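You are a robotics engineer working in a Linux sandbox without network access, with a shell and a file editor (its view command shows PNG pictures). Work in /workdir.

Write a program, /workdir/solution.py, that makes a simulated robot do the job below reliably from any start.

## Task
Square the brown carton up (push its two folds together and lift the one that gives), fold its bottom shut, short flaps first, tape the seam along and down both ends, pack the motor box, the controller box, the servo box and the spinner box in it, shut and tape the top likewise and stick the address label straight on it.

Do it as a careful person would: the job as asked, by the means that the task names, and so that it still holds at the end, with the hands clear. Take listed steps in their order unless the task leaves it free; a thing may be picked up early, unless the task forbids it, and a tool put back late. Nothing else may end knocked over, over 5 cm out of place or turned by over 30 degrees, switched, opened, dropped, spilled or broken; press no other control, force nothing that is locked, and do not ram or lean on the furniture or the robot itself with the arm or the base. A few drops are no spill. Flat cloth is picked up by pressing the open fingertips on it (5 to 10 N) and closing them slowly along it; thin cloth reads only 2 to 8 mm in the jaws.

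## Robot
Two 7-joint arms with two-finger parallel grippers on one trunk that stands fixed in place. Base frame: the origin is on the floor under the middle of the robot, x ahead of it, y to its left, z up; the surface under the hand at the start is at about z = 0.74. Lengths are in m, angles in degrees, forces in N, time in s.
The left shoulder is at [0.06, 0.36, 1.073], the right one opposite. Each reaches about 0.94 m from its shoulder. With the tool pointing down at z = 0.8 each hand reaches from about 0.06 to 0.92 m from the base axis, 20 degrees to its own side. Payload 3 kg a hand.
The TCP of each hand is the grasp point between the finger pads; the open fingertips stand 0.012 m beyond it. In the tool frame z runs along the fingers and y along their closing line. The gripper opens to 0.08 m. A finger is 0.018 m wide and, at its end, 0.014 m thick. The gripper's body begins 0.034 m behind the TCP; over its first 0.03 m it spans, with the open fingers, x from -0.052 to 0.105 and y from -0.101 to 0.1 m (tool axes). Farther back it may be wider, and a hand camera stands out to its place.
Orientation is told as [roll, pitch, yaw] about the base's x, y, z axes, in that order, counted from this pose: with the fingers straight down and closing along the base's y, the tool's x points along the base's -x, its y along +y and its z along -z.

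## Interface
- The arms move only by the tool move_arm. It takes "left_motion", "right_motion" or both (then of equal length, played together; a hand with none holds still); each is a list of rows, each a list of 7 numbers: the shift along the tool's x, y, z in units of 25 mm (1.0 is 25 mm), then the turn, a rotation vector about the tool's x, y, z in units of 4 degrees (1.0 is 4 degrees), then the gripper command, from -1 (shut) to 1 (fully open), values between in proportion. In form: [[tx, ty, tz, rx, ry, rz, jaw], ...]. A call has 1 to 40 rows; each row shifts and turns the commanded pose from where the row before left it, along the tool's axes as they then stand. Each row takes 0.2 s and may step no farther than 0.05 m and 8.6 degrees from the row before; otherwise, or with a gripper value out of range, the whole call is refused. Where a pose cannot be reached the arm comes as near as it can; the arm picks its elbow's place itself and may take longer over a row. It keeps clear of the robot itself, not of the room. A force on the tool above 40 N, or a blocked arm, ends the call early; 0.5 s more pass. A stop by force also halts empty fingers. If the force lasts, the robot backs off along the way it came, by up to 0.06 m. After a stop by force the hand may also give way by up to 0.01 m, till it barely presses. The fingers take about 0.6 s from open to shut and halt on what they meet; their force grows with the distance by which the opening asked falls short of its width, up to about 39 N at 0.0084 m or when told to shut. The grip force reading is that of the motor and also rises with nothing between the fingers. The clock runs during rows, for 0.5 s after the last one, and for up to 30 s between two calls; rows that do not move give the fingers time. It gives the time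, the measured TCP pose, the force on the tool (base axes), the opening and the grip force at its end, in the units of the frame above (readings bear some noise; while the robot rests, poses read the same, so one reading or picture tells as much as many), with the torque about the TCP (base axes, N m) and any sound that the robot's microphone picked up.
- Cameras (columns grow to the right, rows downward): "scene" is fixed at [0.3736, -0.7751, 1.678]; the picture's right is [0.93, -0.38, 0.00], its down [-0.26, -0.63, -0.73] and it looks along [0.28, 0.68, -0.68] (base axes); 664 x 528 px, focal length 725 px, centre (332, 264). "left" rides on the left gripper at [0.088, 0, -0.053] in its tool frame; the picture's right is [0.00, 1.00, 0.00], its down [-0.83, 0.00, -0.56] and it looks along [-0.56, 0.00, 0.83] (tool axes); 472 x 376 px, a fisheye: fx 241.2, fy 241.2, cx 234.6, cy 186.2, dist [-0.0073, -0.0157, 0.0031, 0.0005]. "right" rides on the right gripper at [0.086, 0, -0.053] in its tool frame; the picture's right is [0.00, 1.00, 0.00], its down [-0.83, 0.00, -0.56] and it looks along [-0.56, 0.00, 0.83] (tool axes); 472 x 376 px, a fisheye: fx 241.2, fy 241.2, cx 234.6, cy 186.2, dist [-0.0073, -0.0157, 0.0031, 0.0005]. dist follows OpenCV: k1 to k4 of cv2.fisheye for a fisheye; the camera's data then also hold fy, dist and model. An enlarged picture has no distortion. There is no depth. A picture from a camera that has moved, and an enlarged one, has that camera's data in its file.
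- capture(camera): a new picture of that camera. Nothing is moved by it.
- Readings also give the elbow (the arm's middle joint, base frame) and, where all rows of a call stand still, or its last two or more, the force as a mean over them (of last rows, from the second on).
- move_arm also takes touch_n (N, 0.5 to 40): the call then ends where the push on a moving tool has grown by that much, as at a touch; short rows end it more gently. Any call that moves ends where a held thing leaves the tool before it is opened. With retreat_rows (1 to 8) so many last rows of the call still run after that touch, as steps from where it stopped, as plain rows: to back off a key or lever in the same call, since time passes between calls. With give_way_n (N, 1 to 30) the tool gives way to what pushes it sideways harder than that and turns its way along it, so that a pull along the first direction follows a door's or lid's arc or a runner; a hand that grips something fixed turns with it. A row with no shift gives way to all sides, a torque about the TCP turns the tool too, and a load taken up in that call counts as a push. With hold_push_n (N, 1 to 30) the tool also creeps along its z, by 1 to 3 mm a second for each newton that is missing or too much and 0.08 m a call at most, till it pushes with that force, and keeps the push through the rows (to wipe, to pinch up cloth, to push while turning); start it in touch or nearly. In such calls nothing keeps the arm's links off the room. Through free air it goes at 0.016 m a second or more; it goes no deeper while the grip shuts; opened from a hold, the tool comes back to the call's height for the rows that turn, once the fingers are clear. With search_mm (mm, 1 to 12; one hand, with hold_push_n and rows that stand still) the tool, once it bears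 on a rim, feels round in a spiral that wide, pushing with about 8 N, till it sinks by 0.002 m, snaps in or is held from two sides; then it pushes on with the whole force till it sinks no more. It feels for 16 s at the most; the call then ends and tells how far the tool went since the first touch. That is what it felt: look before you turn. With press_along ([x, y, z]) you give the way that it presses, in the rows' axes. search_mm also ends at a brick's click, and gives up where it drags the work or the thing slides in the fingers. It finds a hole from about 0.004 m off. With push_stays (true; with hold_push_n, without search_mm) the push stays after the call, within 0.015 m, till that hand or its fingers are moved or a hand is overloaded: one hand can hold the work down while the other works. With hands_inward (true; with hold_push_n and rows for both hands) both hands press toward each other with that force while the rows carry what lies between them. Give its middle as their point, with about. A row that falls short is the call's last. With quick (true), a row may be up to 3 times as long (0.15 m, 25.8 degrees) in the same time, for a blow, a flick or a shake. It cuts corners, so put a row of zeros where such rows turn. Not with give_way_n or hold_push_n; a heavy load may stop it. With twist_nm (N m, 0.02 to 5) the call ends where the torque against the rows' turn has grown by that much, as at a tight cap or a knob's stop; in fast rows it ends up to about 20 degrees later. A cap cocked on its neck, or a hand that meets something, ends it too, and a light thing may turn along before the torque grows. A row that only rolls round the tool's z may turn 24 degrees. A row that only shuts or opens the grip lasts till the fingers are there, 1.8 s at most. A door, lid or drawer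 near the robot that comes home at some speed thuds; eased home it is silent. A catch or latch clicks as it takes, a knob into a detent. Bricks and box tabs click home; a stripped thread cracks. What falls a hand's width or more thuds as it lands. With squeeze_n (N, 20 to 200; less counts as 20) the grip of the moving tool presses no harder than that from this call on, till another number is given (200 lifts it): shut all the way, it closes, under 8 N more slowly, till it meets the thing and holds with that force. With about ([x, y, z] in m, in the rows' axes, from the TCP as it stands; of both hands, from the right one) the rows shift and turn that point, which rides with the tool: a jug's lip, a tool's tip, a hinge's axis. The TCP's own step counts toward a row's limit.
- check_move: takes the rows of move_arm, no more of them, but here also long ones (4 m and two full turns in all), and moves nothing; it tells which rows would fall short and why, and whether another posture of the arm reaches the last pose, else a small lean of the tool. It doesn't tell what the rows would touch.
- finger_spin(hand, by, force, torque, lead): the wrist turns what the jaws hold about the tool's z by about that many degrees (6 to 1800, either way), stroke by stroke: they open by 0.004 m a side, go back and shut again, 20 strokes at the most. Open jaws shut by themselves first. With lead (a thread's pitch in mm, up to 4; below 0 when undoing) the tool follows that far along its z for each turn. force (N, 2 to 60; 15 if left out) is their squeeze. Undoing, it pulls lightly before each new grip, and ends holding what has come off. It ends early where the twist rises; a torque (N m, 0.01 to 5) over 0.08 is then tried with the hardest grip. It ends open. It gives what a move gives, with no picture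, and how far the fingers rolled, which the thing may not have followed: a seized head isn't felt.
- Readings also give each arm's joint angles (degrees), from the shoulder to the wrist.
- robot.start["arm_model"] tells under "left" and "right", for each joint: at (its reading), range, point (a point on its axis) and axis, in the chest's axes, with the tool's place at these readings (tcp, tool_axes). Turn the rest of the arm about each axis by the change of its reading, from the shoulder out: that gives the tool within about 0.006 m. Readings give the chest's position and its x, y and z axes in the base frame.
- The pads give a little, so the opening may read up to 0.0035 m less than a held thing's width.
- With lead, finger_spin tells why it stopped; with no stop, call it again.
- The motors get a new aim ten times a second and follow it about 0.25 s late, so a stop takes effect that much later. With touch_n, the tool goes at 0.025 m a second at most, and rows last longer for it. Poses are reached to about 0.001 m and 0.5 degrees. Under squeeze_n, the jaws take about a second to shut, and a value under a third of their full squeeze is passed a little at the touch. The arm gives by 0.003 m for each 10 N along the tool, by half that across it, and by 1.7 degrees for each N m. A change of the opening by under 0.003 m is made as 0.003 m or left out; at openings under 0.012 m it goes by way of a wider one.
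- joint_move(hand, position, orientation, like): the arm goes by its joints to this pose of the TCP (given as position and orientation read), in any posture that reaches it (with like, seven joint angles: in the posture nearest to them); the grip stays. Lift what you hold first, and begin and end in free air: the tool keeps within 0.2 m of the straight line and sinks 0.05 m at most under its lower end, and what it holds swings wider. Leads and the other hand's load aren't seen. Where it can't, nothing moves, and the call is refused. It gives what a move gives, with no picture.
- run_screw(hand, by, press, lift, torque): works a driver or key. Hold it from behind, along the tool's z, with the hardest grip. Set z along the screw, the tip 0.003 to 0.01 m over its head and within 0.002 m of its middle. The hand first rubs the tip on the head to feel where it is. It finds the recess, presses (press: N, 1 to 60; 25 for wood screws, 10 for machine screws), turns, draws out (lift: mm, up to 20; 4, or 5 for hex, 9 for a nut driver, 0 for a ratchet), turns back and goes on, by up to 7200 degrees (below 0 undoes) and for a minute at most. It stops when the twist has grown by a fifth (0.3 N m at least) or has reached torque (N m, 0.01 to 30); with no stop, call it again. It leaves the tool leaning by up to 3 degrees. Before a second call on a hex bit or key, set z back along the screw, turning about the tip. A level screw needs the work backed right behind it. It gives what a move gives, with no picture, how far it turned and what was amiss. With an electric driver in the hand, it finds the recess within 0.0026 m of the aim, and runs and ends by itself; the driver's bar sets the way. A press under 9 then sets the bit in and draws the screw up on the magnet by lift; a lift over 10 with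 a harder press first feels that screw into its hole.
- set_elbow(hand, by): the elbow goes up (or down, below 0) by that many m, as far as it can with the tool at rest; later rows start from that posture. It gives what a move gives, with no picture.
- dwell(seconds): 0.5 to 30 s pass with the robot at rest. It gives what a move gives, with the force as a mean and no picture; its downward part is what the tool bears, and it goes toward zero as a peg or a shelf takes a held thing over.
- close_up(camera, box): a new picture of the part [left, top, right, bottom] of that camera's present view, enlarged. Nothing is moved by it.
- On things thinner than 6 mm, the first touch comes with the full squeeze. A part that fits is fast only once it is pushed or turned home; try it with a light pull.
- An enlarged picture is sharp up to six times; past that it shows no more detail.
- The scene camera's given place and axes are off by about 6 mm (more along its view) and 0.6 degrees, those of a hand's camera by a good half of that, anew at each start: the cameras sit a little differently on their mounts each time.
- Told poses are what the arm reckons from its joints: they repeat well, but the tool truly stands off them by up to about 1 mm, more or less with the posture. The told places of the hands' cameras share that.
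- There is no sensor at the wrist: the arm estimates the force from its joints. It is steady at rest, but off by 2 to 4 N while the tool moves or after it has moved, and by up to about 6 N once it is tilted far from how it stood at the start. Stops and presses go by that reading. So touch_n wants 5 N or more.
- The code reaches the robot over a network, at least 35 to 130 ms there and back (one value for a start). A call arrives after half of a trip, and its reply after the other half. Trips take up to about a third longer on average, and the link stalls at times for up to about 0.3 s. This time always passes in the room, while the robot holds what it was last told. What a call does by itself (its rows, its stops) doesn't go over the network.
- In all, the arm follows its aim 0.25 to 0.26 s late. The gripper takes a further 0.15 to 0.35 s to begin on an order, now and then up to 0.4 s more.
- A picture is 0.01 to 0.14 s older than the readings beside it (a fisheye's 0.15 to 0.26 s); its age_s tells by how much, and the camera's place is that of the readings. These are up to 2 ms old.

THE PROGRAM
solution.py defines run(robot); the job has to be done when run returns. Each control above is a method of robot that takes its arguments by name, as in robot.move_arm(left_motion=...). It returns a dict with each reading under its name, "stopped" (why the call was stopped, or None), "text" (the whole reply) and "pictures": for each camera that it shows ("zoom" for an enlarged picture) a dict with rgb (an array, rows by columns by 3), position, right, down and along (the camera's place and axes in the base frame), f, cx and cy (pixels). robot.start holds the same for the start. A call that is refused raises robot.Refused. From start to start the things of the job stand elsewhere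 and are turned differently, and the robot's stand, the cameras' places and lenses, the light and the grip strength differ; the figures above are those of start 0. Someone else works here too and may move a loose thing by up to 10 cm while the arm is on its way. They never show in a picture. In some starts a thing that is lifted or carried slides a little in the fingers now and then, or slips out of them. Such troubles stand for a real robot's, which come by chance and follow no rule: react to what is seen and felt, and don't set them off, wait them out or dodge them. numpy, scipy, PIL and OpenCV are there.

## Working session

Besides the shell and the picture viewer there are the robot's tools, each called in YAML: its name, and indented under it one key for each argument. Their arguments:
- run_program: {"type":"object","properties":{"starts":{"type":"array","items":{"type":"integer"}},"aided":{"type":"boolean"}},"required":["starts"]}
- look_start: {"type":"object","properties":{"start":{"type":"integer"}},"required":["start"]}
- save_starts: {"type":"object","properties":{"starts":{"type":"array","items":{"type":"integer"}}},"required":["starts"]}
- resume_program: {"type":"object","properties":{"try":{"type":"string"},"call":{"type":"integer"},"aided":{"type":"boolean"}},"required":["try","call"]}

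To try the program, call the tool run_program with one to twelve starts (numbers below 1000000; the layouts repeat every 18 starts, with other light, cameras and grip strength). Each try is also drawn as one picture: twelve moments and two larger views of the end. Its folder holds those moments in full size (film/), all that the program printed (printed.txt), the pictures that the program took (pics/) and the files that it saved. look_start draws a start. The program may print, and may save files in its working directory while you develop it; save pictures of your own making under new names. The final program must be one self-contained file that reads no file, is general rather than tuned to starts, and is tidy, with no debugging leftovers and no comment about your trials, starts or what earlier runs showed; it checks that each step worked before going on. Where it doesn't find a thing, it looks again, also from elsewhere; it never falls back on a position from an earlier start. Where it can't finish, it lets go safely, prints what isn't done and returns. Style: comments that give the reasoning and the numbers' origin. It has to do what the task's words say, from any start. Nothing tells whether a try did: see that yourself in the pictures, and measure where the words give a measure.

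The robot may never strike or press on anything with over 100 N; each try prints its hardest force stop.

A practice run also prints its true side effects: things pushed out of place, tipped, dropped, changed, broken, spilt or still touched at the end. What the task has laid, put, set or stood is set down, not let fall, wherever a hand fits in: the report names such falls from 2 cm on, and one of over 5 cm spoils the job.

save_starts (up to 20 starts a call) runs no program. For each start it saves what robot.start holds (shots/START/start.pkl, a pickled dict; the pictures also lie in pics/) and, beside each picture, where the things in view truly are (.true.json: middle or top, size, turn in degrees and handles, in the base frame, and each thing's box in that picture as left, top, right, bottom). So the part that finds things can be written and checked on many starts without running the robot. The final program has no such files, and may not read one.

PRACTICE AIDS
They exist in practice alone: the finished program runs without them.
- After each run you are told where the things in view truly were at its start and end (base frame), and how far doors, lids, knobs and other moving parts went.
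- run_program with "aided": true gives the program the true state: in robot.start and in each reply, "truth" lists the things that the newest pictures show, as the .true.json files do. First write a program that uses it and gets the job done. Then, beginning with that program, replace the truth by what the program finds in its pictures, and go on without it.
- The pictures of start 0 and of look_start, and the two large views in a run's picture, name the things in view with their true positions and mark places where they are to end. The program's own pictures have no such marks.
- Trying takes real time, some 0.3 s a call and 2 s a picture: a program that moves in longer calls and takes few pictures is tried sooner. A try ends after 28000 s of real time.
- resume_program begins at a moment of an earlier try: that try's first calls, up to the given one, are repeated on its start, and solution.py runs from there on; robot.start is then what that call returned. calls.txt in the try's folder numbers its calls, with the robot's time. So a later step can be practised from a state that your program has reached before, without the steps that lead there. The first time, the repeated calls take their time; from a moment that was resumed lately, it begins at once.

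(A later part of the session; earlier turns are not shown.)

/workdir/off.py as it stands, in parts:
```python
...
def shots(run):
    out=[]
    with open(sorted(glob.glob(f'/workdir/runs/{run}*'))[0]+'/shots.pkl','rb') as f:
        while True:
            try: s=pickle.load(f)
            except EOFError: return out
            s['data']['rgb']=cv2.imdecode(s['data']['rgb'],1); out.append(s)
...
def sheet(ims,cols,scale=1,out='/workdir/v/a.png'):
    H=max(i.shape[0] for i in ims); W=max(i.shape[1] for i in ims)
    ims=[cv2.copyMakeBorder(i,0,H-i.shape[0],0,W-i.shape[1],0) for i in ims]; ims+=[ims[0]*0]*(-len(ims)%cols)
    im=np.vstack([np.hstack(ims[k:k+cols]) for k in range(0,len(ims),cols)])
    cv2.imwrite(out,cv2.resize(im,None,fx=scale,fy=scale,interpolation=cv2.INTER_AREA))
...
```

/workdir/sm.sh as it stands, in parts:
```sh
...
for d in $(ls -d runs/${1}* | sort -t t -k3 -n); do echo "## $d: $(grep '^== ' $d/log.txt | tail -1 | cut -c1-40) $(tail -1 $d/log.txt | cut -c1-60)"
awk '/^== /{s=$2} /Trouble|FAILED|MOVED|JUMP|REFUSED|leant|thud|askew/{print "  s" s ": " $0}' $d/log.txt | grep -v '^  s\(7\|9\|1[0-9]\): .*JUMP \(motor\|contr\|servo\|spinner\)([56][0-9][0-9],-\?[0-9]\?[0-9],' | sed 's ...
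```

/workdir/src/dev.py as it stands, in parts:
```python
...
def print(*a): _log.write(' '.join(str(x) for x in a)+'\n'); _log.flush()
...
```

```bash
cd /workdir; cat src/4_eyes.py
```

```text
# ---- the things, measured on them ----

Box = namedtuple('Box', 'colour size')   # size: width, length, height
BOXES = {'motor box': Box('green', (0.052, 0.085, 0.038)),
         'controller box': Box('yellow', (0.045, 0.095, 0.024)),
         'servo box': Box('blue', (0.048, 0.062, 0.030)),
         'spinner box': Box('red', (0.044, 0.044, 0.040))}

# The carton: half its length and width between the middles of the walls, and its flaps.
HALF_LONG, HALF_WIDE, WALL, FLAP, BOARD = 0.112, 0.077, 0.097, 0.075, 0.0035
OUTER_LONG, OUTER_WIDE = HALF_LONG + BOARD / 2, HALF_WIDE + BOARD / 2
SLOT = 0.003           # a flap ends this far short of the corner
SHORT_DROP = 0.004     # the short flaps' creases lie this much nearer the middle than the long
RIM_ON_FLAPS = TABLE + FLAP + WALL   # height of the long creases while it stands on open flaps
RIM_ON_BOTTOM = TABLE + 0.098        # and once it stands on its shut bottom

# The flat carton about its middle, with x from the fold that stays down to the fold that
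# lifts. Beneath lie a long and then a short wall, on top a short and then a long one.
FLAT_HALF = vec(0.1865, 0.124)
FLAT_SLOT = -0.035     # where the slots between the upper flaps show
FLAT = np.concatenate([cuboid(Block(vec(x, 0, TABLE + z), np.eye(3), vec(*half))) for x, z, half in (
    (-0.075, 0.0018, (0.108, 0.124, 0.0018)), (0.075, 0.011, (0.108, 0.124, 0.0018)),
    (-0.11, 0.0035, (0.0765, 0.049, 0.0035)), (0.11, 0.009, (0.0765, 0.049, 0.0035)),
    (0, 0.006, (0.183, 0.1205, 0.002)))])

# The tape gun as it lies, about the middle of its roll, with x along the handle to the nose.
# It is held at the handle's front end, nearest its weight. Even there a weak grip lets the nose
# droop till the handle meets the hand's camera, so the hand leans that far from the start.
GUN_GRIP = Pose(vec(-0.072, -0.025, 0.766), turn(Y, -16.5) @ DOWN, 0.05)
GUN_ROLLER, ROLLER = vec(0.106, -0.06, 0.769), 0.012   # the roller's middle and its radius
GUN_PARTS = {'handle': Block(vec(-0.123, -0.025, 0.769), np.eye(3), vec(0.064, 0.0105, 0.015)),
             'roll': Block(vec(0, 0, 0.769), np.eye(3), vec(0.054, 0.054, 0.029)),
             'nose': Block(vec(0.075, -0.04, 0.769), turn(Z, -35), vec(0.05, 0.022, 0.029))}
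GUN_RED = np.concatenate([cuboid(GUN_PARTS['handle']), disc(vec(0.001, 0.002, 0.797), 0.036)])
# Dropped, it may come to stand on its roller and the handle's end; this is about the handle.
STANDING_GUN = {'handle': Block(vec(0, 0, TABLE + 0.018), turn(Y, -7), vec(0.064, 0.015, 0.0105)),
                'roll': Block(vec(0.119, 0, TABLE + 0.058), np.eye(3), vec(0.054, 0.029, 0.054)),
                'nose': Block(vec(0.2, 0, TABLE + 0.03), np.eye(3), vec(0.045, 0.029, 0.03))}

# The label about its middle, with x from its free edge back over the feeder.
LABEL_LENGTH, LABEL_Z = 0.09, TABLE + 0.075
LABEL = quads([[(x * 0.045, y * 0.03, LABEL_Z) for x, y in ((-1, -1), (1, -1), (1, 1), (-1, 1))]])
# Only the part that lies on the dark feeder stands out; the rest overhangs the grey table.
LABEL_BACK = LABEL * vec(0.6, 1, 1) + 0.018 * X
FEEDER = Block(vec(0.0445, 0, TABLE + 0.037), np.eye(3), vec(0.0535, 0.059, 0.037))

# The leaflet leans back 30 degrees. Its drawings and its blank places, as (from its left
# edge, up from its foot).
LEAFLET_WIDTH, LEAFLET_HEIGHT, LEAFLET_UP = 0.42, 0.305, vec(sin(30), 0, cos(30))
DRAWINGS = vec([0.058, 0.215], [0.159, 0.225], [0.26, 0.22], [0.36, 0.23], [0.058, 0.13],
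               [0.159, 0.135], [0.26, 0.115], [0.109, 0.048], [0.31, 0.042])
BLANKS = vec([0.36, 0.135], [0.21, 0.045], [0.028, 0.045], [0.392, 0.045], [0.33, 0.287],
             [0.11, 0.287], [0.36, 0.11], [0.36, 0.16], [0.185, 0.045], [0.235, 0.045])

ANYWHERE = (vec(0.62, -0.05), 0.7)   # a circle round the whole table


def moved_block(block, place):
    return Block(placed(block.centre, place), turn(Z, place[2]) @ block.R, block.half)


# The opened carton. Its seam runs along the x of place. rim is the height of the long creases,
# or None while it still lies on a long wall. shear leans the short walls away from square.
# short holds the angles of the upper flaps at +x and -x, long those at +y and -y: 0 is in
# line with the wall, 90 shut.
Carton = namedtuple('Carton', 'place rim shear short long')


def carton_faces(carton):
    """Walls and flaps of the opened carton, about its middle."""
    rim = carton.rim or RIM_ON_FLAPS
    across = (HALF_WIDE + BOARD / 2) * vec(sin(carton.shear), cos(carton.shear), 0)
    along = (HALF_LONG + BOARD / 2) * X
    corners = []
    for middle, side, angle, drop in zip((along, -along, across, -across), (across, across, along, along),
                                         (*carton.short, *carton.long), (SHORT_DROP, SHORT_DROP, 0, 0)):
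        # The walls meet by their inner edges, and the flaps end shorter still.
        wall, edge = side - BOARD * unit(side), side - (BOARD + SLOT) * unit(side)
        inward = unit(vec(-side[1], side[0], 0))
        inward = -inward * np.sign(inward @ middle)
        crease, foot = middle + (rim - drop) * Z, middle + (rim - WALL + drop) * Z
        tip = crease + FLAP * (sin(angle) * inward + cos(angle) * Z)
        ground = middle + min(TABLE + drop, foot[2]) * Z
        corners += [[a - half, a + half, b + half, b - half]
                    for a, b, half in ((foot, crease, wall), (crease, tip, edge), (ground, foot, edge))]
    faces = quads(corners)
    if carton.rim is None:
        faces = (faces - (rim - WALL / 2) * Z) @ turn(X, 90).T + (TABLE + across[1]) * Z
    return faces


def carton_blocks(carton):
    """Blocks round the opened carton's body and each of its upper flaps."""
    faces = carton_faces(carton)
    # Of each side's three faces the second is its upper flap.
    parts = [(np.delete(faces, np.s_[1::3], 0), np.eye(3))]
    parts += [(flap, frame(flap[RIM // 4 - 1] - flap[0], flap[RIM // 2] - flap[0]))
              for flap in faces[1::3]]
    blocks = []
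    for points, R in parts:
        local = points.reshape(-1, 3) @ R
        low, high = local.min(0) - BOARD / 2, local.max(0) + BOARD / 2
        blocks.append(moved_block(Block(R @ (low + high) / 2, R, (high - low) / 2), carton.place))
    return blocks


def fit_carton(carton, pictures):
    """The carton, near the expected one, that best explains the pictures, and how well."""
    def carton_at(x):
        return Carton(x[:3], carton.rim, x[3], x[4:6], x[6:])

    def shape(x):
        return placed(carton_faces(carton_at(x)), x[:3])
    views = [(picture, picture.mask('card', 0.4), shape) for picture in pictures]
    # Flaps that have not been folded yet stay in line with their walls.
    flaps = [0.5 if abs(angle) < 5 else 8 for angle in (*carton.short, *carton.long)]
    x = fit([*carton.place, carton.shear, *carton.short, *carton.long], [0.02, 0.02, 5, 6, *flaps],
            views, 0.024)
    return np.mean([picture.agreement(shape(x), mask) for picture, mask, _ in views]), carton_at(x)


def top_of(carton):
    return carton.rim + 0.003


def shows_tape(picture, carton, x, down):
    """Whether both halves of the seam differ in colour from the card beside them at this point.

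    Card differs from card by about 0.01 in these terms, and tape by 0.04 even under glare."""
    def colour(y):
        patch = vec(*product([-0.003, 0, 0.003], np.linspace(y - 0.005, y + 0.005, 7)))
        along, across = patch.T
        points = np.column_stack([x + across * sin(carton.shear) + (0 if down else along), across,
                                  top_of(carton) - down + (along if down else 0 * along)])
        uv = picture.project(placed(points, carton.place))
        hue, saturation = sample(picture.hue, uv), sample(picture.saturation, uv)
        return vec(np.mean(saturation * cos(hue)), np.mean(saturation * sin(hue)))
    return all(np.linalg.norm(colour(side * 0.009) - colour(side * 0.045)) > 0.022 for side in (1, -1))


class Eyes:
    """Aims the hand cameras, finds the things and enters them in the arms' room."""

    def __init__(self, arms):
        self.arms = arms
        self.mount = {hand: np.zeros(6) for hand in SIDE}
        self.white, self.first = {}, {}
        for hand in SIDE:
            data = arms.robot.start['pictures'][hand]
            # Most of the bright half of the first picture is grey table and wall.
            pixels = np.asarray(data['rgb'], float)[40:240, 90:380].reshape(-1, 3)
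            self.white[hand] = np.median(pixels[pixels.mean(1) > np.median(pixels.mean(1))], 0)
            self.first[hand] = self.picture(hand, data)
        self.views = []    # the latest two pictures of the opened carton
        self.places = {}   # name -> (x, y, yaw) as last seen
        self.sizes = {name: box.size for name, box in BOXES.items()}   # as each now lies
        self.gun_stands = False
        self.doubted = vec(0, 0, 0)        # the middle of what a glance last took for moved
        # Till they are seen, wall and loose things are taken at the worst they could be.
        arms.room['left wall'] = upright_block(0.6, 0.62, 0, (2, 0.2, 1.5))
        arms.room['unseen low'] = upright_block(0.65, 0, 0, (0.9, 1.4, 0.08))
        arms.room['unseen high'] = upright_block(1.05, 0, 0, (0.4, 1.4, 0.28))

    # ---- taking pictures ----

    def picture(self, hand, data):
        return Picture(data, self.arms.pose(hand), self.mount[hand], self.white[hand])

    def glance(self, hand):
        self.arms.wait(0.5)   # a picture is up to 0.26 s old, so the arm must have come to rest
        return self.picture(hand, self.arms.call('capture', camera=hand)['pictures'][hand])

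    def zoom(self, hand, target, radius):
        """An enlarged picture of a ball round the target, from where the hand is."""
        self.arms.wait(0.5)
        tool, first = self.arms.pose(hand), self.first[hand]
        ball = target + radius * np.vstack([np.eye(3), -np.eye(3), [*product((-0.58, 0.58), repeat=3)]])
        uv = first.project(first.tool.p + (ball - tool.p) @ tool.R @ first.tool.R.T)
        uv = uv.clip(0, vec(*first.shape[::-1]))
        box = [int(edge) for edge in (*uv.min(0), *uv.max(0))]
        if min(box[2] - box[0], box[3] - box[1]) < 16:
            return self.glance(hand)
        return self.picture(hand, self.arms.call('close_up', camera=hand, box=box)['pictures']['zoom'])

    def aim(self, hand, target, offsets, ups=(-X, Y, -Y, X)):
        """Put the camera at the first handy offset from the target, with one of ups upward.

        The target comes 14 degrees above the picture's middle, clear of the fingers."""
        options = []
        for offset, up in product(offsets, ups):
            axes = frame(-offset, np.cross(-up, -offset)) @ turn(X, -14)
            R = axes @ CAMERA_AXES.T
            pose = Pose(target + offset - R @ CAMERA_AT, R)
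            if self.arms.gap(self.arms.swept(hand, [pose])) > 0.015:
                options.append(self.arms.choose(hand, [pose]))
                if options[-1][0] > 0.45:
                    break
        merit, q = max(options, key=lambda option: option[0], default=(-1, None))
        if merit <= 0.1:
            raise Trouble(f'the {hand} camera cannot be brought to look at {target.round(2)}')
        self.arms.fly(hand, q)

    def look(self, hand, target, radius, distance, aside=0.0):
        """An enlarged picture from above; slanted toward the shoulder if reach requires it."""
        home = unit((SHOULDERS[hand] - target) * vec(1, 1, 0))
        self.aim(hand, target, [distance * unit(cos(slant) * Z + sin(slant) * home + aside * np.cross(Z, home))
                                for slant in (8, 25, 40)])
        return self.zoom(hand, target, radius)

    def sweep(self, shift=0.0):
        """Wide pictures that cover the table between them, from places varied by shift."""
        pictures = []
        for hand, target, offset in (('right', vec(0.45, -0.2, TABLE), vec(0.05, -0.05, 0.42)),
                                     ('right', vec(0.72, -0.2, TABLE), vec(-0.2, -0.03, 0.42)),
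                                     ('left', vec(0.72, 0.27, TABLE), vec(-0.2, 0.03, 0.42))):
            self.aim(hand, target + shift * vec(1, SIDE[hand], 0), [offset], (-X,))
            pictures.append(self.glance(hand))
        return pictures

    # ---- the cameras' own errors ----

    def calibrate(self, hand, place):
        """Find how a camera sits on its hand, from the flat carton seen in three attitudes.

        The carton's size gives the error along the view, the turns between the views the rest."""
        middle = vec(*place[:2], TABLE)
        self.mount[hand] = np.zeros(6)
        views = []
        for up in (-X, turn(Z, 80) @ -X, turn(Z, -80) @ -X):
            # Standing off toward the picture's top keeps the hand upright and the views apart.
            self.aim(hand, middle, [0.34 * Z + aside * up for aside in (0.1, 0.0, -0.1)],
                     (up, turn(Z, 25) @ up, turn(Z, -25) @ up))
            picture = self.zoom(hand, middle, 0.24)
            mask = picture.mask('card', 0.36)
            # Someone may have moved the carton meanwhile; then the views do not belong together.
            if picture.match(placed(FLAT, place), mask) < 0.7:
                raise Trouble('the flat carton is not where it was seen')

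            def seen_from_mount(x, picture=picture):
                R = picture.tool.R
                swing = Rotation.from_rotvec(R @ x[3:6], degrees=True).as_matrix()
                return picture.position + (placed(FLAT, x[6:]) - picture.position - R @ x[:3]) @ swing
            views.append((picture, mask, seen_from_mount))
        # The robot's description puts the errors near 4 mm and 0.35 degrees.
        x = fit([0] * 6 + [*place], [0.004] * 3 + [0.35] * 3 + [0.02, 0.02, 5], views)
        if min(picture.agreement(shape(x), mask) for picture, mask, shape in views) < 0.7:
            raise Trouble(f'the views of the {hand} camera do not agree')
        self.mount[hand] = x[:6]

    # ---- what stands still ----

    def find_wall(self, picture):
        """The left wall's foot is the darkest straight line on that side of the table."""
        x, y = np.linspace(0.4, 0.85, 40), np.arange(0.42, 0.75, 0.002)
        best = (0, None, None)
        for yaw in np.arange(-5, 5.1, 1):
            grid = np.stack(np.broadcast_arrays(x, y[:, None] + (x - 0.65) * sin(yaw), TABLE), -1)
            uv = picture.project(grid)
            values = np.where(sample(picture.seen, uv) > 0.99, sample(picture.value, uv), 1)
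            dip = np.median(np.minimum(values[:-20], values[20:]) - values[10:-10], axis=1)
            best = max(best, (dip.max(), y[10 + dip.argmax()], yaw), key=lambda line: line[0])
        if best[0] > 0.04:
            self.arms.room['left wall'] = upright_block(0.65, best[1] + 0.1, best[2], (2, 0.2, 1.5))

    def find_leaflet(self, pictures):
        """Place the leaflet where its drawings are brown and its blank places are not."""
        around = vec([0, 0], [0.018, 0], [-0.018, 0], [0, 0.018], [0, -0.018])
        corners = np.stack(np.meshgrid(np.arange(0.7, 1.05, 0.004), np.arange(-0.1, 0.45, 0.004),
                                       [TABLE]), -1).reshape(-1, 1, 3)

        def brownness(spots):
            points = corners - spots[:, :1] * Y + spots[:, 1:] * LEAFLET_UP
            total = count = 0
            for picture in pictures:
                uv = picture.project(points)
                brown = picture.saturation.clip(0, 0.2) * (np.abs(picture.hue - 30) < 20)
                seen = sample(picture.seen, uv)
                total, count = total + (sample(brown, uv) * seen).sum(1), count + seen.sum(1)
            return total / (count + 0.2 * len(spots))
        score = brownness((DRAWINGS[:, None] + around).reshape(-1, 2)) - brownness(BLANKS)
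        if score.max() < 0.07:
            raise Trouble('the leaflet is not to be seen')
        # All behind the board counts as taken, since its prop stands there.
        R = frame(LEAFLET_UP, X)
        half = vec(0.1, LEAFLET_WIDTH / 2 + 0.005, LEAFLET_HEIGHT / 2 + 0.06)
        # The fit tends to put the board up to 25 mm too far off, so it is taken that much nearer.
        foot = corners[score.argmax(), 0] - LEAFLET_WIDTH / 2 * Y - 0.02 * X
        self.arms.room['leaflet'] = Block(foot + R @ vec(0.095, 0, LEAFLET_HEIGHT / 2 - 0.05), R, half)
        # The leaflet is 0.193 m deep, and the far wall cannot be nearer than its back.
        self.arms.room['far wall'] = upright_block(foot[0] + 0.293, 0, 0, (0.2, 2, 1.5))

    # ---- loose things ----

    def enter(self, name, place):
        """Note where a thing lies, and make it an obstacle there."""
        self.places[name] = vec(*place)
        if name == 'gun':
            parts = {'gun ' + part: block
                     for part, block in (STANDING_GUN if self.gun_stands else GUN_PARTS).items()}
        elif name == 'label':
            parts = {'feeder': FEEDER, 'label': upright_block(0, 0, 0, (0.09, 0.06, 0.002), LABEL_Z)}
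        elif name == 'flat':
            self.forget('carton')
            parts = {'carton': upright_block(0, 0, 0, (*2 * FLAT_HALF, 0.013))}
        else:
            parts = {name: upright_block(0, 0, 0, self.sizes[name])}
        self.arms.room.update({key: moved_block(block, place) for key, block in parts.items()})

    def forget(self, name):
        for key in [key for key in self.arms.room if key.startswith(name)]:
            del self.arms.room[key]

    def spot_flat(self, pictures, near=ANYWHERE):
        match, _, place = search(pictures, 'card', [FLAT], near)
        if match < 0.5:
            return match, None
        # The dark slots between the upper flaps tell which way round it lies.
        along, across = np.meshgrid(np.linspace(-0.012, 0.012, 25), np.linspace(0.06, 0.11, 6))
        strips = np.stack([np.r_[along, along] + FLAT_SLOT, np.r_[across, -across],
                           np.full((12, 25), TABLE + 0.01)], -1)

        def slot_depth(yaw):
            depths = []
            for picture in pictures:
                uv = picture.project(placed(strips, (*place[:2], yaw)))
                values = sample(picture.value, uv)
                depths += [*(1 - values.min(1) / values.max(1))[sample(picture.seen, uv).all(1)]]
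            return np.median(depths) if depths else 0
        place = (*place[:2], wrap(max((place[2], place[2] + 180), key=slot_depth)))
        views = [(picture, picture.mask('card', 0.36), lambda x: placed(FLAT, x)) for picture in pictures]
        return match, fit(place, (0.02, 0.02, 5), views, 0.008)

    def spot_label(self, pictures, near=ANYWHERE):
        """Find the dark feeder; the label is the white patch that overhangs one of its sides."""
        best = (0.0, None)
        body = cuboid(FEEDER._replace(centre=FEEDER.centre * Z))
        for picture in pictures:
            # Darker and paler than the blue box, whose hue it shares.
            slate = picture.coloured('slate') & (picture.saturation < 0.2) & (picture.value < 0.62)
            size = int(0.008 * picture.f / (picture.position[2] - LABEL_Z)) | 1
            slate = cv2.morphologyEx(slate.astype(np.uint8), cv2.MORPH_OPEN, np.ones((size, size)))
            hulls = np.zeros(picture.shape, np.uint8)
            for outline in outlines(slate):
                cv2.fillConvexPoly(hulls, cv2.convexHull(outline), 1)
            match, _, place = search([picture], hulls > 0, [body], near)
            if match > best[0]:
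                white = picture.mask((hulls > slate) & (picture.value > 0.62), 0.25)
                way = max((vec(*place[:2] - FEEDER.centre[0] * turn(Z, yaw)[:2, 0], wrap(yaw))
                           for yaw in place[2] + np.arange(4) * 90),
                          key=lambda way: picture.cover(placed(LABEL_BACK, way), white))
                if picture.cover(placed(LABEL_BACK, way), white) > 0.5:
                    views = [(picture, white, lambda x: placed(LABEL, x))]
                    best = (match, fit(way, (0.004, 0.004, 2), views, 0.008))
        return best

    def spot_gun(self, pictures, near=ANYWHERE):
        match, index, place = search(pictures, 'red', [GUN_RED, cuboid(STANDING_GUN['handle'])], near)
        if match > 0.5:
            self.gun_stands = index == 1
        if index == 1:
            # The handle looks alike from both ends; the roll of tape stands beyond its front.
            place = max((place, place + vec(0, 0, 180)), key=lambda way: sum(
                picture.cover(placed(cuboid(STANDING_GUN['roll']), way), picture.mask('card', 0.3))
                for picture in pictures))
        return match, place

    def spot(self, name, pictures, near=ANYWHERE):
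        """How well the pictures show a thing, from 0 to 1, and its place."""
        if name == 'flat':
            return self.spot_flat(pictures, near)
        if name == 'label':
            return self.spot_label(pictures, near)
        if name == 'gun':
            return self.spot_gun(pictures, near)
        return search(pictures, BOXES[name].colour,
                      [cuboid(upright_block(0, 0, 0, self.sizes[name]))], near)[::2]

    def locate(self, name, hand):
        """Measure a thing from close by. If it is not where it was, search the whole table."""
        radius, distance = {'flat': (0.24, 0.36), 'gun': (0.18, 0.3),
                            'label': (0.11, 0.22)}.get(name, (0.09, 0.22))
        for shift in (0.0, 0.04, -0.04):
            if name in self.places:
                middle = vec(*self.places[name][:2], TABLE + 0.02)
                if name == 'gun':
                    middle = placed(vec(0.06, 0, 0.77) if self.gun_stands else vec(-0.055, -0.02, 0.77),
                                    self.places[name])
                if name == 'label':
                    middle = placed(vec(0.03, 0, LABEL_Z - 0.02), self.places[name])
                # Each try looks from another side, in case glare or a neighbour spoilt the last.
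                picture = self.look(hand, middle, radius, distance, aside=8 * shift)
                match, place = self.spot(name, [picture], (middle, radius))
                # The flat carton may merge with the roll of tape or the leaflet's drawings.
                if match > (0.7 if name == 'flat' else 0.8):
                    self.enter(name, place)
                    return place
            match, place = self.spot(name, self.sweep(shift))
            if match > 0.5:
                self.enter(name, place)
        raise Trouble(f'the {name} is not to be found')

    def unmoved(self, hand, faces, colour, tolerance):
        """Whether a last glance, from where the hand waits, still shows a shape in its place."""
        middle = faces.mean((0, 1))
        # Measured anew in the very place that a glance doubted, it was the glance that erred.
        if np.linalg.norm(middle - self.doubted) < tolerance:
            return True
        picture = self.glance(hand)
        mask = picture.mask(colour, np.linalg.norm(middle - picture.position))

        def shape(x):
            return placed(faces - middle * vec(1, 1, 0), (*middle[:2] + x[:2], x[2]))
        found = shape(fit([0, 0, 0], (0.01, 0.01, 3), [(picture, mask, shape)]))
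        drawn = picture.draw(found) & picture.seen
        if (np.count_nonzero(drawn & mask) > 0.7 * np.count_nonzero(drawn)
                and np.linalg.norm(found - faces, axis=-1).mean() < tolerance):
            return True
        self.doubted = middle
        return False

    # ---- the opened carton ----

    def enter_carton(self, *states):
        """Make the carton an obstacle, in each state that it may be in."""
        self.forget('carton')
        for index, block in enumerate(block for carton in states for block in carton_blocks(carton)):
            self.arms.room[f'carton {index}'] = block

    def measure(self, *states):
        """Fit each likely state of the carton to a slanting view from either side.

        Returns the best agreement and the carton that has it."""
        carton = states[0]
        self.enter_carton(*states)
        middle = vec(*carton.place[:2], ((carton.rim or RIM_ON_BOTTOM) + FLAP + TABLE) / 2)
        self.views = []
        for hand, side in SIDE.items():
            ways = [turn(Z, side * bearing) @ X for bearing in (125, 110, 140)]
            self.aim(hand, middle, [0.28 * way + 0.27 * Z for way in ways], ways[:1])
            self.views.append(self.zoom(hand, middle, 0.2))
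        return max((fit_carton(state, self.views) for state in states), key=lambda found: found[0])

    def locate_carton(self, *states):
        """Measure the carton. If it is not where it was, search the table for it."""
        for shift in (0.0, 0.04, -0.04):
            # A right fit agrees along 80 % of the outline or more, a misplaced one along half.
            agreement, carton = self.measure(*states)
            if agreement > 0.7:
                self.enter_carton(carton)
                return carton
            # On its side and without tape, it may have sagged to any angle.
            shapes = [*states, *[state._replace(shear=shear) for state in states[:2] if state.rim is None
                                 for shear in (25, 45, 65)]]
            match, index, place = search(self.sweep(shift), 'card', [*map(carton_faces, shapes)], ANYWHERE)
            if match > 0.4:
                yaw = shapes[index].place[2] + wrap(place[2] - shapes[index].place[2], 180)
                states = [state._replace(place=vec(*place[:2], yaw), shear=shapes[index].shear)
                          for state in states]
        raise Trouble('the carton is not to be found as it was left')

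    def seam_shows(self, carton):
        """Whether the latest pictures of the carton show tape along most of its top."""
        return np.mean([shows_tape(picture, carton, x, 0) for picture in self.views
                        for x in np.linspace(-0.09, 0.09, 7)]) > 0.7

    def untaped(self, carton):
        """Look at the shut carton from beyond each end. Returns the parts that show no tape."""
        bare = []
        for hand, end, name in (('right', 1, 'far'), ('left', -1, 'near')):
            edge = placed(vec(end * (HALF_LONG - 0.03), 0, top_of(carton)), carton.place)
            out = end * turn(Z, carton.place[2]) @ X
            self.aim(hand, edge, [turn(Z, -aside) @ out * far + high * Z
                                  for aside in (0, 25, 45) for far, high in ((0.16, 0.2), (0.12, 0.22))])
            picture = self.zoom(hand, edge, 0.12)
            if not all(shows_tape(picture, carton, end * OUTER_LONG, down) for down in (0.016, 0.029)):
                bare.append(f'the {name} end')
            # Glare on the top may hide the tape in one view, so there any view counts.
            if not all(any(shows_tape(view, carton, end * x, 0) for view in (picture, *self.views))
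                       for x in np.linspace(0, 0.096, 5)):
                bare.append(f"the seam's {name} half")
        return bare

    def label_on(self, carton, expected):
        """The label's place on the carton's top, in the carton's axes; None if it is not there."""
        lift = (top_of(carton) - LABEL_Z) * Z

        def shape(x):
            return placed(placed(LABEL + lift, x), carton.place)
        picture = self.look('left', shape(expected).mean((0, 1)), 0.11, 0.24)
        card = picture.mask('card', 0.24)
        top = picture.draw(placed((LABEL + lift) * vec(HALF_LONG / 0.045, HALF_WIDE / 0.03, 1), carton.place))
        white = picture.mask(top & (picture.saturation < np.median(picture.saturation[card]) / 2), 0.24)
        found = fit(expected, (0.02, 0.02, 10), [(picture, white, shape)])
        return found if picture.match(shape(found), white) > 0.8 else None
```

```bash
cd /workdir; for r in 072_start3 073_start3 074_start3; do echo $r; grep -h 'm L.* R ' runs/$r/log.txt | head -14 | sed 's/ w[0-9]*//g' | cut -c1-110 | tail -10; done 2>&1 | head -40
```

```text
072_start3
  [68]m L 406,73,758 F1,-0,4 R 434,-289,766 F0,1,1  | lw=2 C=416,-57,742,y-85,t0
  [69]m L 406,73,754 F-1,1,5 R 434,-289,766 F1,1,1  | 
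[70]m L 406,67,754 F1,0,3 q21,28,19,147,15,-0,-64 R 434,-282,767 F-0,2,-0 q-75,54,61,149,-82,34,53 STOP stoppe
073_start3
  [107]m L 406,73,758 F-0,1,3 R 435,-295,770 F2,1,-1  | 
  [114]m L 406,73,758 F1,0,2 R 434,-296,770 F3,1,-1  | 
  [126]m L 406,72,758 F2,-0,3 R 434,-296,771 F2,1,-0  | 
  [145]m L 407,72,762 F2,0,8 R 434,-296,771 F0,2,-0  | C=414,-17,742,y-86,t0
  [164]m L 407,71,761 F2,-2,9 R 435,-297,770 F-1,-0,-0  | C=414,-17,742,y-86,t0
  [183]m L 407,70,761 F1,-4,9 R 435,-298,770 F2,2,-0  | C=414,-18,742,y-86,t0
  [202]m L 407,71,761 F1,-4,9 R 435,-299,770 F-0,0,-1  | C=414,-17,742,y-86,t0
  [221]m L 406,72,762 F0,-2,11 R 435,-300,771 F2,1,-0  | C=414,-17,742,y-86,t0
  [240]m L 407,72,761 F0,-4,12 R 435,-300,773 F2,2,-1  | C=414,-17,742,y-86,t0
  [259]m L 407,71,761 F2,-3,12 R 435,-301,773 F3,1,0  | C=414,-17,742,y-86,t0
074_start3
  [68]m L 405,79,755 F-1,-1,2 R 434,-294,768 F0,1,1  | lw=2 C=416,-57,742,y-85,t0
  [77]m L 405,79,755 F-0,-0,1 R 434,-294,768 F1,0,0  | 
  [85]m L 405,78,755 F0,-0,2 R 434,-294,768 F3,-0,1  | 
  [95]m L 405,79,755 F1,-1,2 R 435,-295,768 F1,-0,1  | 
  [103]m L 406,78,755 F1,-1,2 R 435,-295,768 F1,1,-1  | 
```

```bash
cd /workdir; cat src/3_sight.py
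```

```text
# ======================================================================================
# Sight: things are found by their colour and measured by fitting their outline
# ======================================================================================

# Hue range and least saturation of each colour, with the grey table balanced to white.
# The ranges lie round the things' hues: card 32, tape 26, boxes 49, 149, 217 and 3.
COLOURS = {'card': (15, 41, 0.22), 'yellow': (41, 70, 0.4), 'green': (100, 185, 0.08),
           'blue': (195, 240, 0.22), 'red': (-25, 13, 0.3), 'slate': (190, 250, 0.07)}
GLOSSY = ('yellow', 'green', 'blue', 'red')
# Where a hand camera sits and how it is turned (tool frame), from the robot's description.
CAMERA_AT = vec(0.087, 0, -0.053)
CAMERA_AXES = frame(vec(-0.56, 0, 0.83), Y)
RIM = 48   # points round each face of a shape


def sample(image, uv):
    """An image's values at points (..., 2) between its pixels."""
    points = np.asarray(uv, np.float32)
    grid = points.reshape(-1, points.shape[-2], 2)
    values = cv2.remap(np.asarray(image, np.float32), grid, None, cv2.INTER_LINEAR,
                       borderMode=cv2.BORDER_REPLICATE)
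    return values.reshape(points.shape[:-1])


def signed_distance(mask):
    """Pixels from a mask's outline, negative inside."""
    inside = cv2.distanceTransform(mask.astype(np.uint8), cv2.DIST_L2, 0)
    outside = cv2.distanceTransform((~mask).astype(np.uint8), cv2.DIST_L2, 0)
    return np.where(mask, 0.5 - inside, outside - 0.5).clip(-200, 200)


def outlines(mask):
    return cv2.findContours(mask.astype(np.uint8), cv2.RETR_EXTERNAL, cv2.CHAIN_APPROX_NONE)[0]


class Picture:
    """A hand camera's picture, with the camera's corrected place and the picture's colours."""

    def __init__(self, data, tool, mount, white):
        self.data, self.tool = data, tool
        # mount is the camera's error on the hand: a shift and a turn, in the tool frame.
        swing = Rotation.from_rotvec(tool.R @ mount[3:], degrees=True).as_matrix()
        self.position = data['position'] + tool.R @ mount[:3]
        self.axes = swing @ np.column_stack([data['right'], data['down'], data['along']])
        self.f, self.centre = data['f'], vec(data['cx'], data['cy'])
        self.lens = None
        if data.get('model') == 'fisheye':
            angles = np.linspace(0, 1.5, 300)
            self.lens = angles, angles * np.polyval([*data['dist'][::-1], 1], angles ** 2)

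        rgb = cv2.GaussianBlur(np.asarray(data['rgb'], np.float32), (0, 0), 0.8) / white
        self.shape = rgb.shape[:2]
        self.value = rgb.mean(-1)
        # The 0.08 keeps the grain of dark pixels from counting as colour.
        warm = (rgb[..., 0] - rgb[..., 1:].mean(-1)) / (self.value + 0.08)
        green = cos(30) * (rgb[..., 1] - rgb[..., 2]) / (self.value + 0.08)
        self.hue = (np.degrees(np.arctan2(green, warm)) + 60) % 360 - 60
        self.saturation = np.hypot(warm, green)

        # Rays that cross the fingers' plane outside the jaws, or the gripper's body, show
        # the hand itself; those over 58 degrees off the axis show the lens's black rim.
        rays = self.rays(np.dstack(np.mgrid[:self.shape[0], :self.shape[1]][::-1]))
        local, eye = rays @ tool.R, (self.position - tool.p) @ tool.R
        _, y, z = np.moveaxis(eye + local * (eye[0] / np.maximum(-local[..., :1], 1e-6)), -1, 0)
        self.seen = ~(((z < TIP + 0.008) & (np.abs(y) > tool.jaw / 2 - 0.006)) | (z < -0.028))
        self.seen &= local @ CAMERA_AXES[:, 2] > cos(58)
        self.seen[[0, -1]] = self.seen[:, [0, -1]] = False

    def project(self, points):
        local = (points - self.position) @ self.axes
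        if self.lens is None:
            return self.centre + self.f * local[..., :2] / np.maximum(local[..., 2:], 0.01)
        off = np.linalg.norm(local[..., :2], axis=-1, keepdims=True) + 1e-9
        radius = np.interp(np.arctan2(off, local[..., 2:]), *self.lens)
        return self.centre + self.f * radius * local[..., :2] / off

    def rays(self, uv):
        flat = (uv - self.centre) / self.f
        off = np.linalg.norm(flat, axis=-1, keepdims=True) + 1e-9
        angle = np.arctan(off) if self.lens is None else np.interp(off, *self.lens[::-1])
        return np.concatenate([flat / off * np.sin(angle), np.cos(angle)], -1) @ self.axes.T

    def on_level(self, uv, z):
        """Where the rays through these pixels come down to height z."""
        rays = self.rays(uv)
        return self.position + rays * (z - self.position[2]) / np.minimum(rays[..., 2:], -0.01)

    def coloured(self, colour):
        low, high, least = COLOURS[colour]
        saturation = self.saturation * ((self.hue > low) & (self.hue < high) & self.seen)
        if colour in GLOSSY:
            # The lamps' glare adds white: at 1.1 times the table's brightness it leaves the hue,
            # but less than half the saturation.
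            saturation = saturation * ((self.value / 0.7) ** 2).clip(1, 2.5)
        # Edges are blurred: they lie where the colour has fallen to about 0.4 of that beside them.
        beside = cv2.dilate(saturation.astype(np.float32), np.ones((9, 9)))
        return (saturation > 0.4 * beside) & (beside > least)

    def mask(self, colour, distance):
        """The patches of a colour (or of given pixels), with print and stripes filled in."""
        pixels = self.coloured(colour) if isinstance(colour, str) else colour
        size = int(0.011 * self.f / distance) | 1
        mask = cv2.medianBlur(pixels.astype(np.uint8), 3)
        mask = cv2.morphologyEx(mask, cv2.MORPH_CLOSE,
                                cv2.getStructuringElement(cv2.MORPH_ELLIPSE, (size, size)))
        return cv2.drawContours(mask, outlines(mask), -1, 1, -1) > 0

    def draw(self, faces):
        """The mask that a shape (faces, points, 3) would leave."""
        mask = np.zeros(self.shape, np.uint8)
        for face in (self.project(faces).clip(-2000, 2000) * 16).round().astype(np.int32):
            cv2.fillPoly(mask, [face], 1, shift=4)
        return mask > 0

    def cover(self, faces, mask):
        """The share of a shape that lies on a mask."""
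        drawn = self.draw(faces)
        return np.count_nonzero(drawn & mask) / max(np.count_nonzero(drawn), 1)

    def match(self, faces, mask):
        """How well a shape and the patches that it touches cover each other, from 0 to 1."""
        drawn = self.draw(faces)
        count, patches = cv2.connectedComponents(mask.astype(np.uint8))
        touched = np.bincount(patches[drawn], minlength=count) > 0
        touched[0] = False
        # What cannot be seen counts half against it.
        either = ((touched[patches] | drawn) & self.seen).sum() + (drawn & ~self.seen).sum() / 2
        return (drawn & mask & self.seen).sum() / max(either, 1)

    def agreement(self, faces, mask):
        """The share of a shape's outline that lies within 3 mm of the mask's, from 0 to 1.

        Unlike match, it suffers little when something of the same colour shows behind."""
        distance = np.linalg.norm(faces.mean((0, 1)) - self.position)
        found = outlines(self.mask(self.draw(faces), distance))
        if not found:
            return 0.0
        u, v = np.vstack(found)[:, 0].T
        seen = cv2.erode(self.seen.astype(np.uint8), np.ones((5, 5)))[v, u] > 0
        near = np.abs(signed_distance(mask)[v, u]) < 1 + 0.003 * self.f / distance
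        return (near & seen).sum() / (seen.sum() + (~seen).sum() / 2)


def outline_at(mask):
    """A function that gives, at pixels uv, the distance from a mask's outline and its slope."""
    field = cv2.GaussianBlur(signed_distance(mask), (0, 0), 0.7)
    down, across = np.gradient(cv2.GaussianBlur(field, (0, 0), 1.5))
    return lambda uv: (sample(field, uv), np.stack([sample(across, uv), sample(down, uv)], -1))


def fit(guess, spread, views, slack=0.016):
    """Adjust parameters till each shape's outline lies on that of its mask.

    views holds (picture, mask, function from parameters to faces); spread says how far each
    parameter may be off. Points farther than slack from the mask's outline count less, and
    slack shrinks to 2 mm, so that hidden or merged parts end up with no say."""
    guess, spread = np.array(guess, float), np.array(spread, float)
    found = [outline_at(mask) for _, mask, _ in views]
    x = guess.copy()
    for scale in np.maximum(slack * 0.75 ** np.arange(14), 0.002):
        rows, misses = [np.eye(len(x))], [(x - guess) / spread]
        for (picture, _, shape), observed in zip(views, found):
            faces = shape(x)
            uv = picture.project(faces)
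            depth, outward = outline_at(picture.draw(faces))(uv)
            miss, slope = observed(uv)
            # Points count that are on the shape's outline, in view, and face as the mask's edge.
            seen = sample(cv2.erode(picture.seen.astype(np.uint8), np.ones((5, 5))), uv) > 0.99
            use = (depth > -1.5) & seen & ((outward * slope).sum(-1) > 0.2)
            if not use.any():
                continue
            metres = np.linalg.norm(faces[use] - picture.position, axis=1) / picture.f
            miss = miss[use] * metres
            moved = np.array([picture.project(shape(x + d)[use]) - uv[use]
                              for d in np.diag(spread) / 1000]) * 1000
            # A mask may be a little too fat or thin all round; that must not shift the fit.
            if scale < 0.004:
                miss -= np.clip(np.median(miss), -0.001, 0.001)
            weight = 1 / (1 + (miss / scale) ** 2) / (2 * scale)
            rows.append((moved * slope[use]).sum(-1).T * (metres * weight)[:, None])
            misses.append(miss * weight)
        x -= spread * np.linalg.lstsq(np.vstack(rows), np.concatenate(misses), rcond=None)[0]
    return x


# ---- shapes, as arrays (faces, points round each face, 3) ----

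def quads(corners):
    """Faces from their corners (faces, 4, 3). Points keep off the corners, which blur."""
    corners = np.asarray(corners, float)
    t = np.linspace(0.02, 0.98, RIM // 4)[:, None]
    sides = corners[:, :, None] * (1 - t) + np.roll(corners, -1, 1)[:, :, None] * t
    return sides.reshape(-1, RIM, 3)


UNIT_CUBE = quads([np.roll([[a, b, end] for a, b in ((-1, -1), (1, -1), (1, 1), (-1, 1))], axis, 1)
                   for axis in range(3) for end in (-1, 1)])


def cuboid(block):
    return block.centre + (UNIT_CUBE * block.half) @ block.R.T


def disc(centre, radius):
    angles = np.linspace(0, 360, RIM, endpoint=False)
    return (centre + radius * np.column_stack([cos(angles), sin(angles), 0 * angles]))[None]


def search(pictures, colour, shapes, near):
    """The best match of any of the shapes among the patches of a colour in the pictures.

    Each shape is given about its middle; near = (point, radius) limits where it may be.
    Returns (match, index of the shape, place), with match 0 where there is nothing."""
    best = (0.0, None, None)
    for picture in pictures:
        mask = picture.mask(colour, picture.position[2] - TABLE)
        tries = []
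        for outline in outlines(mask):
            moments = cv2.moments(outline)
            if moments['m00'] < 60:
                continue
            for index, shape in enumerate(shapes):
                middle = picture.on_level(vec(moments['m10'], moments['m01']) / moments['m00'],
                                          shape[..., 2].mean())
                if np.linalg.norm(middle[:2] - near[0][:2]) < near[1]:
                    place = max(((*middle[:2], yaw) for yaw in range(0, 360, 8)),
                                key=lambda place: picture.cover(placed(shape, place), mask))
                    tries.append((picture.match(placed(shape, place), mask), index, place))
        for _, index, place in sorted(tries, reverse=True)[:3]:
            def shape_at(x, shape=shapes[index]):
                return placed(shape, x)
            place = fit(place, (0.05, 0.05, 30), [(picture, mask, shape_at)])
            best = max(best, (picture.match(shape_at(place), mask), index, place),
                       key=lambda found: found[0])
    return best
```

```bash
cd /workdir; for f in runs/*/log.txt; do grep -n 'STOP.*held thing left' $f | while IFS=: read n rest; do echo "$(echo $f | cut -d/ -f2) $(echo $rest | sed 's/ q[-0-9,]* / /; s/STOP stopped//; s/: the held thing[^|]*//' | cut -c1-120)"; done; done; python3 - <<'E'
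from off import *
S=[s for s in shots('077_start9') if s['n']>265 and s['hand']=='right']
print([s['n'] for s in S][:8])
sheet([cv2.resize(x['data']['rgb'][...,::-1],(472,376)) for x in [s for s in shots('077_start9') if s['n']==254]+S[1:3]],3)
E
```

```text
064_start0 [253]m R 575,-401,903 F-1,0,-0 w0  in row 7 (right hand)| gun(606,-430,769,y13,t0)
064_start3 [294]m R 602,-380,847 F2,2,0 w0  in row 4 (right hand)| gun(648,-369,769,y-8,t0)
064_start3 [439]m R 604,-377,837 F2,2,-1 w0  in row 5 (right hand)| C=577,-82,864,y-9,t90 gun(652,-413,786,y0,t90)
066_start0 [383]j R 628,-307,980 F1,2,-1 w0  (right hand)| gun(677,-364,769,y1,t0)
066_start0 [669]j L 751,12,1028 F-1,-0,-0 w26  (left hand)| spinner(833,-39,762,y172,t90)
066_start5 [710]m R 722,-467,876 F0,-1,-3 w0  in row 6 (right hand)| gun(744,-462,769,y7,t0)
066_start8 [277]j R 556,-325,922 F0,1,1 w0  (right hand)| gun(592,-393,770,y33,t1)
066_start8 [615]m R 558,-322,938 F-1,0,0 w0  in row 9 (right hand)| gun(606,-391,779,y17,t175)
075_start5 [261]m R 694,-466,864 F1,-1,-0 w0  in row 6 (right hand)| gun(715,-445,769,y9,t0)
075_start5 [488]m L 558,352,850 F0,-0,-1 w4  in row 5 (left hand)| controller(565,353,752,y88,t0)
077_start11 [530]j L 634,261,938 F0,-2,0 w45  (left hand)| servo(624,277,755,y-160,t0)
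077_start4 [361]m L 666,263,835 F1,0,-0 w35  in row 4 (left hand)| motor(644,248,759,y-56,t0)
077_start9 [243]m R 675,-350,912 F1,1,-2 w0  in row 8 (right hand)| gun(696,-351,769,y24,t0)
077_start9 [265]m R 670,-382,924 F-1,-0,-2 w0  in row 8 (right hand)| gun(675,-382,768,y69,t177)
[272, 276, 279, 282, 289, 292, 295, 301]
```

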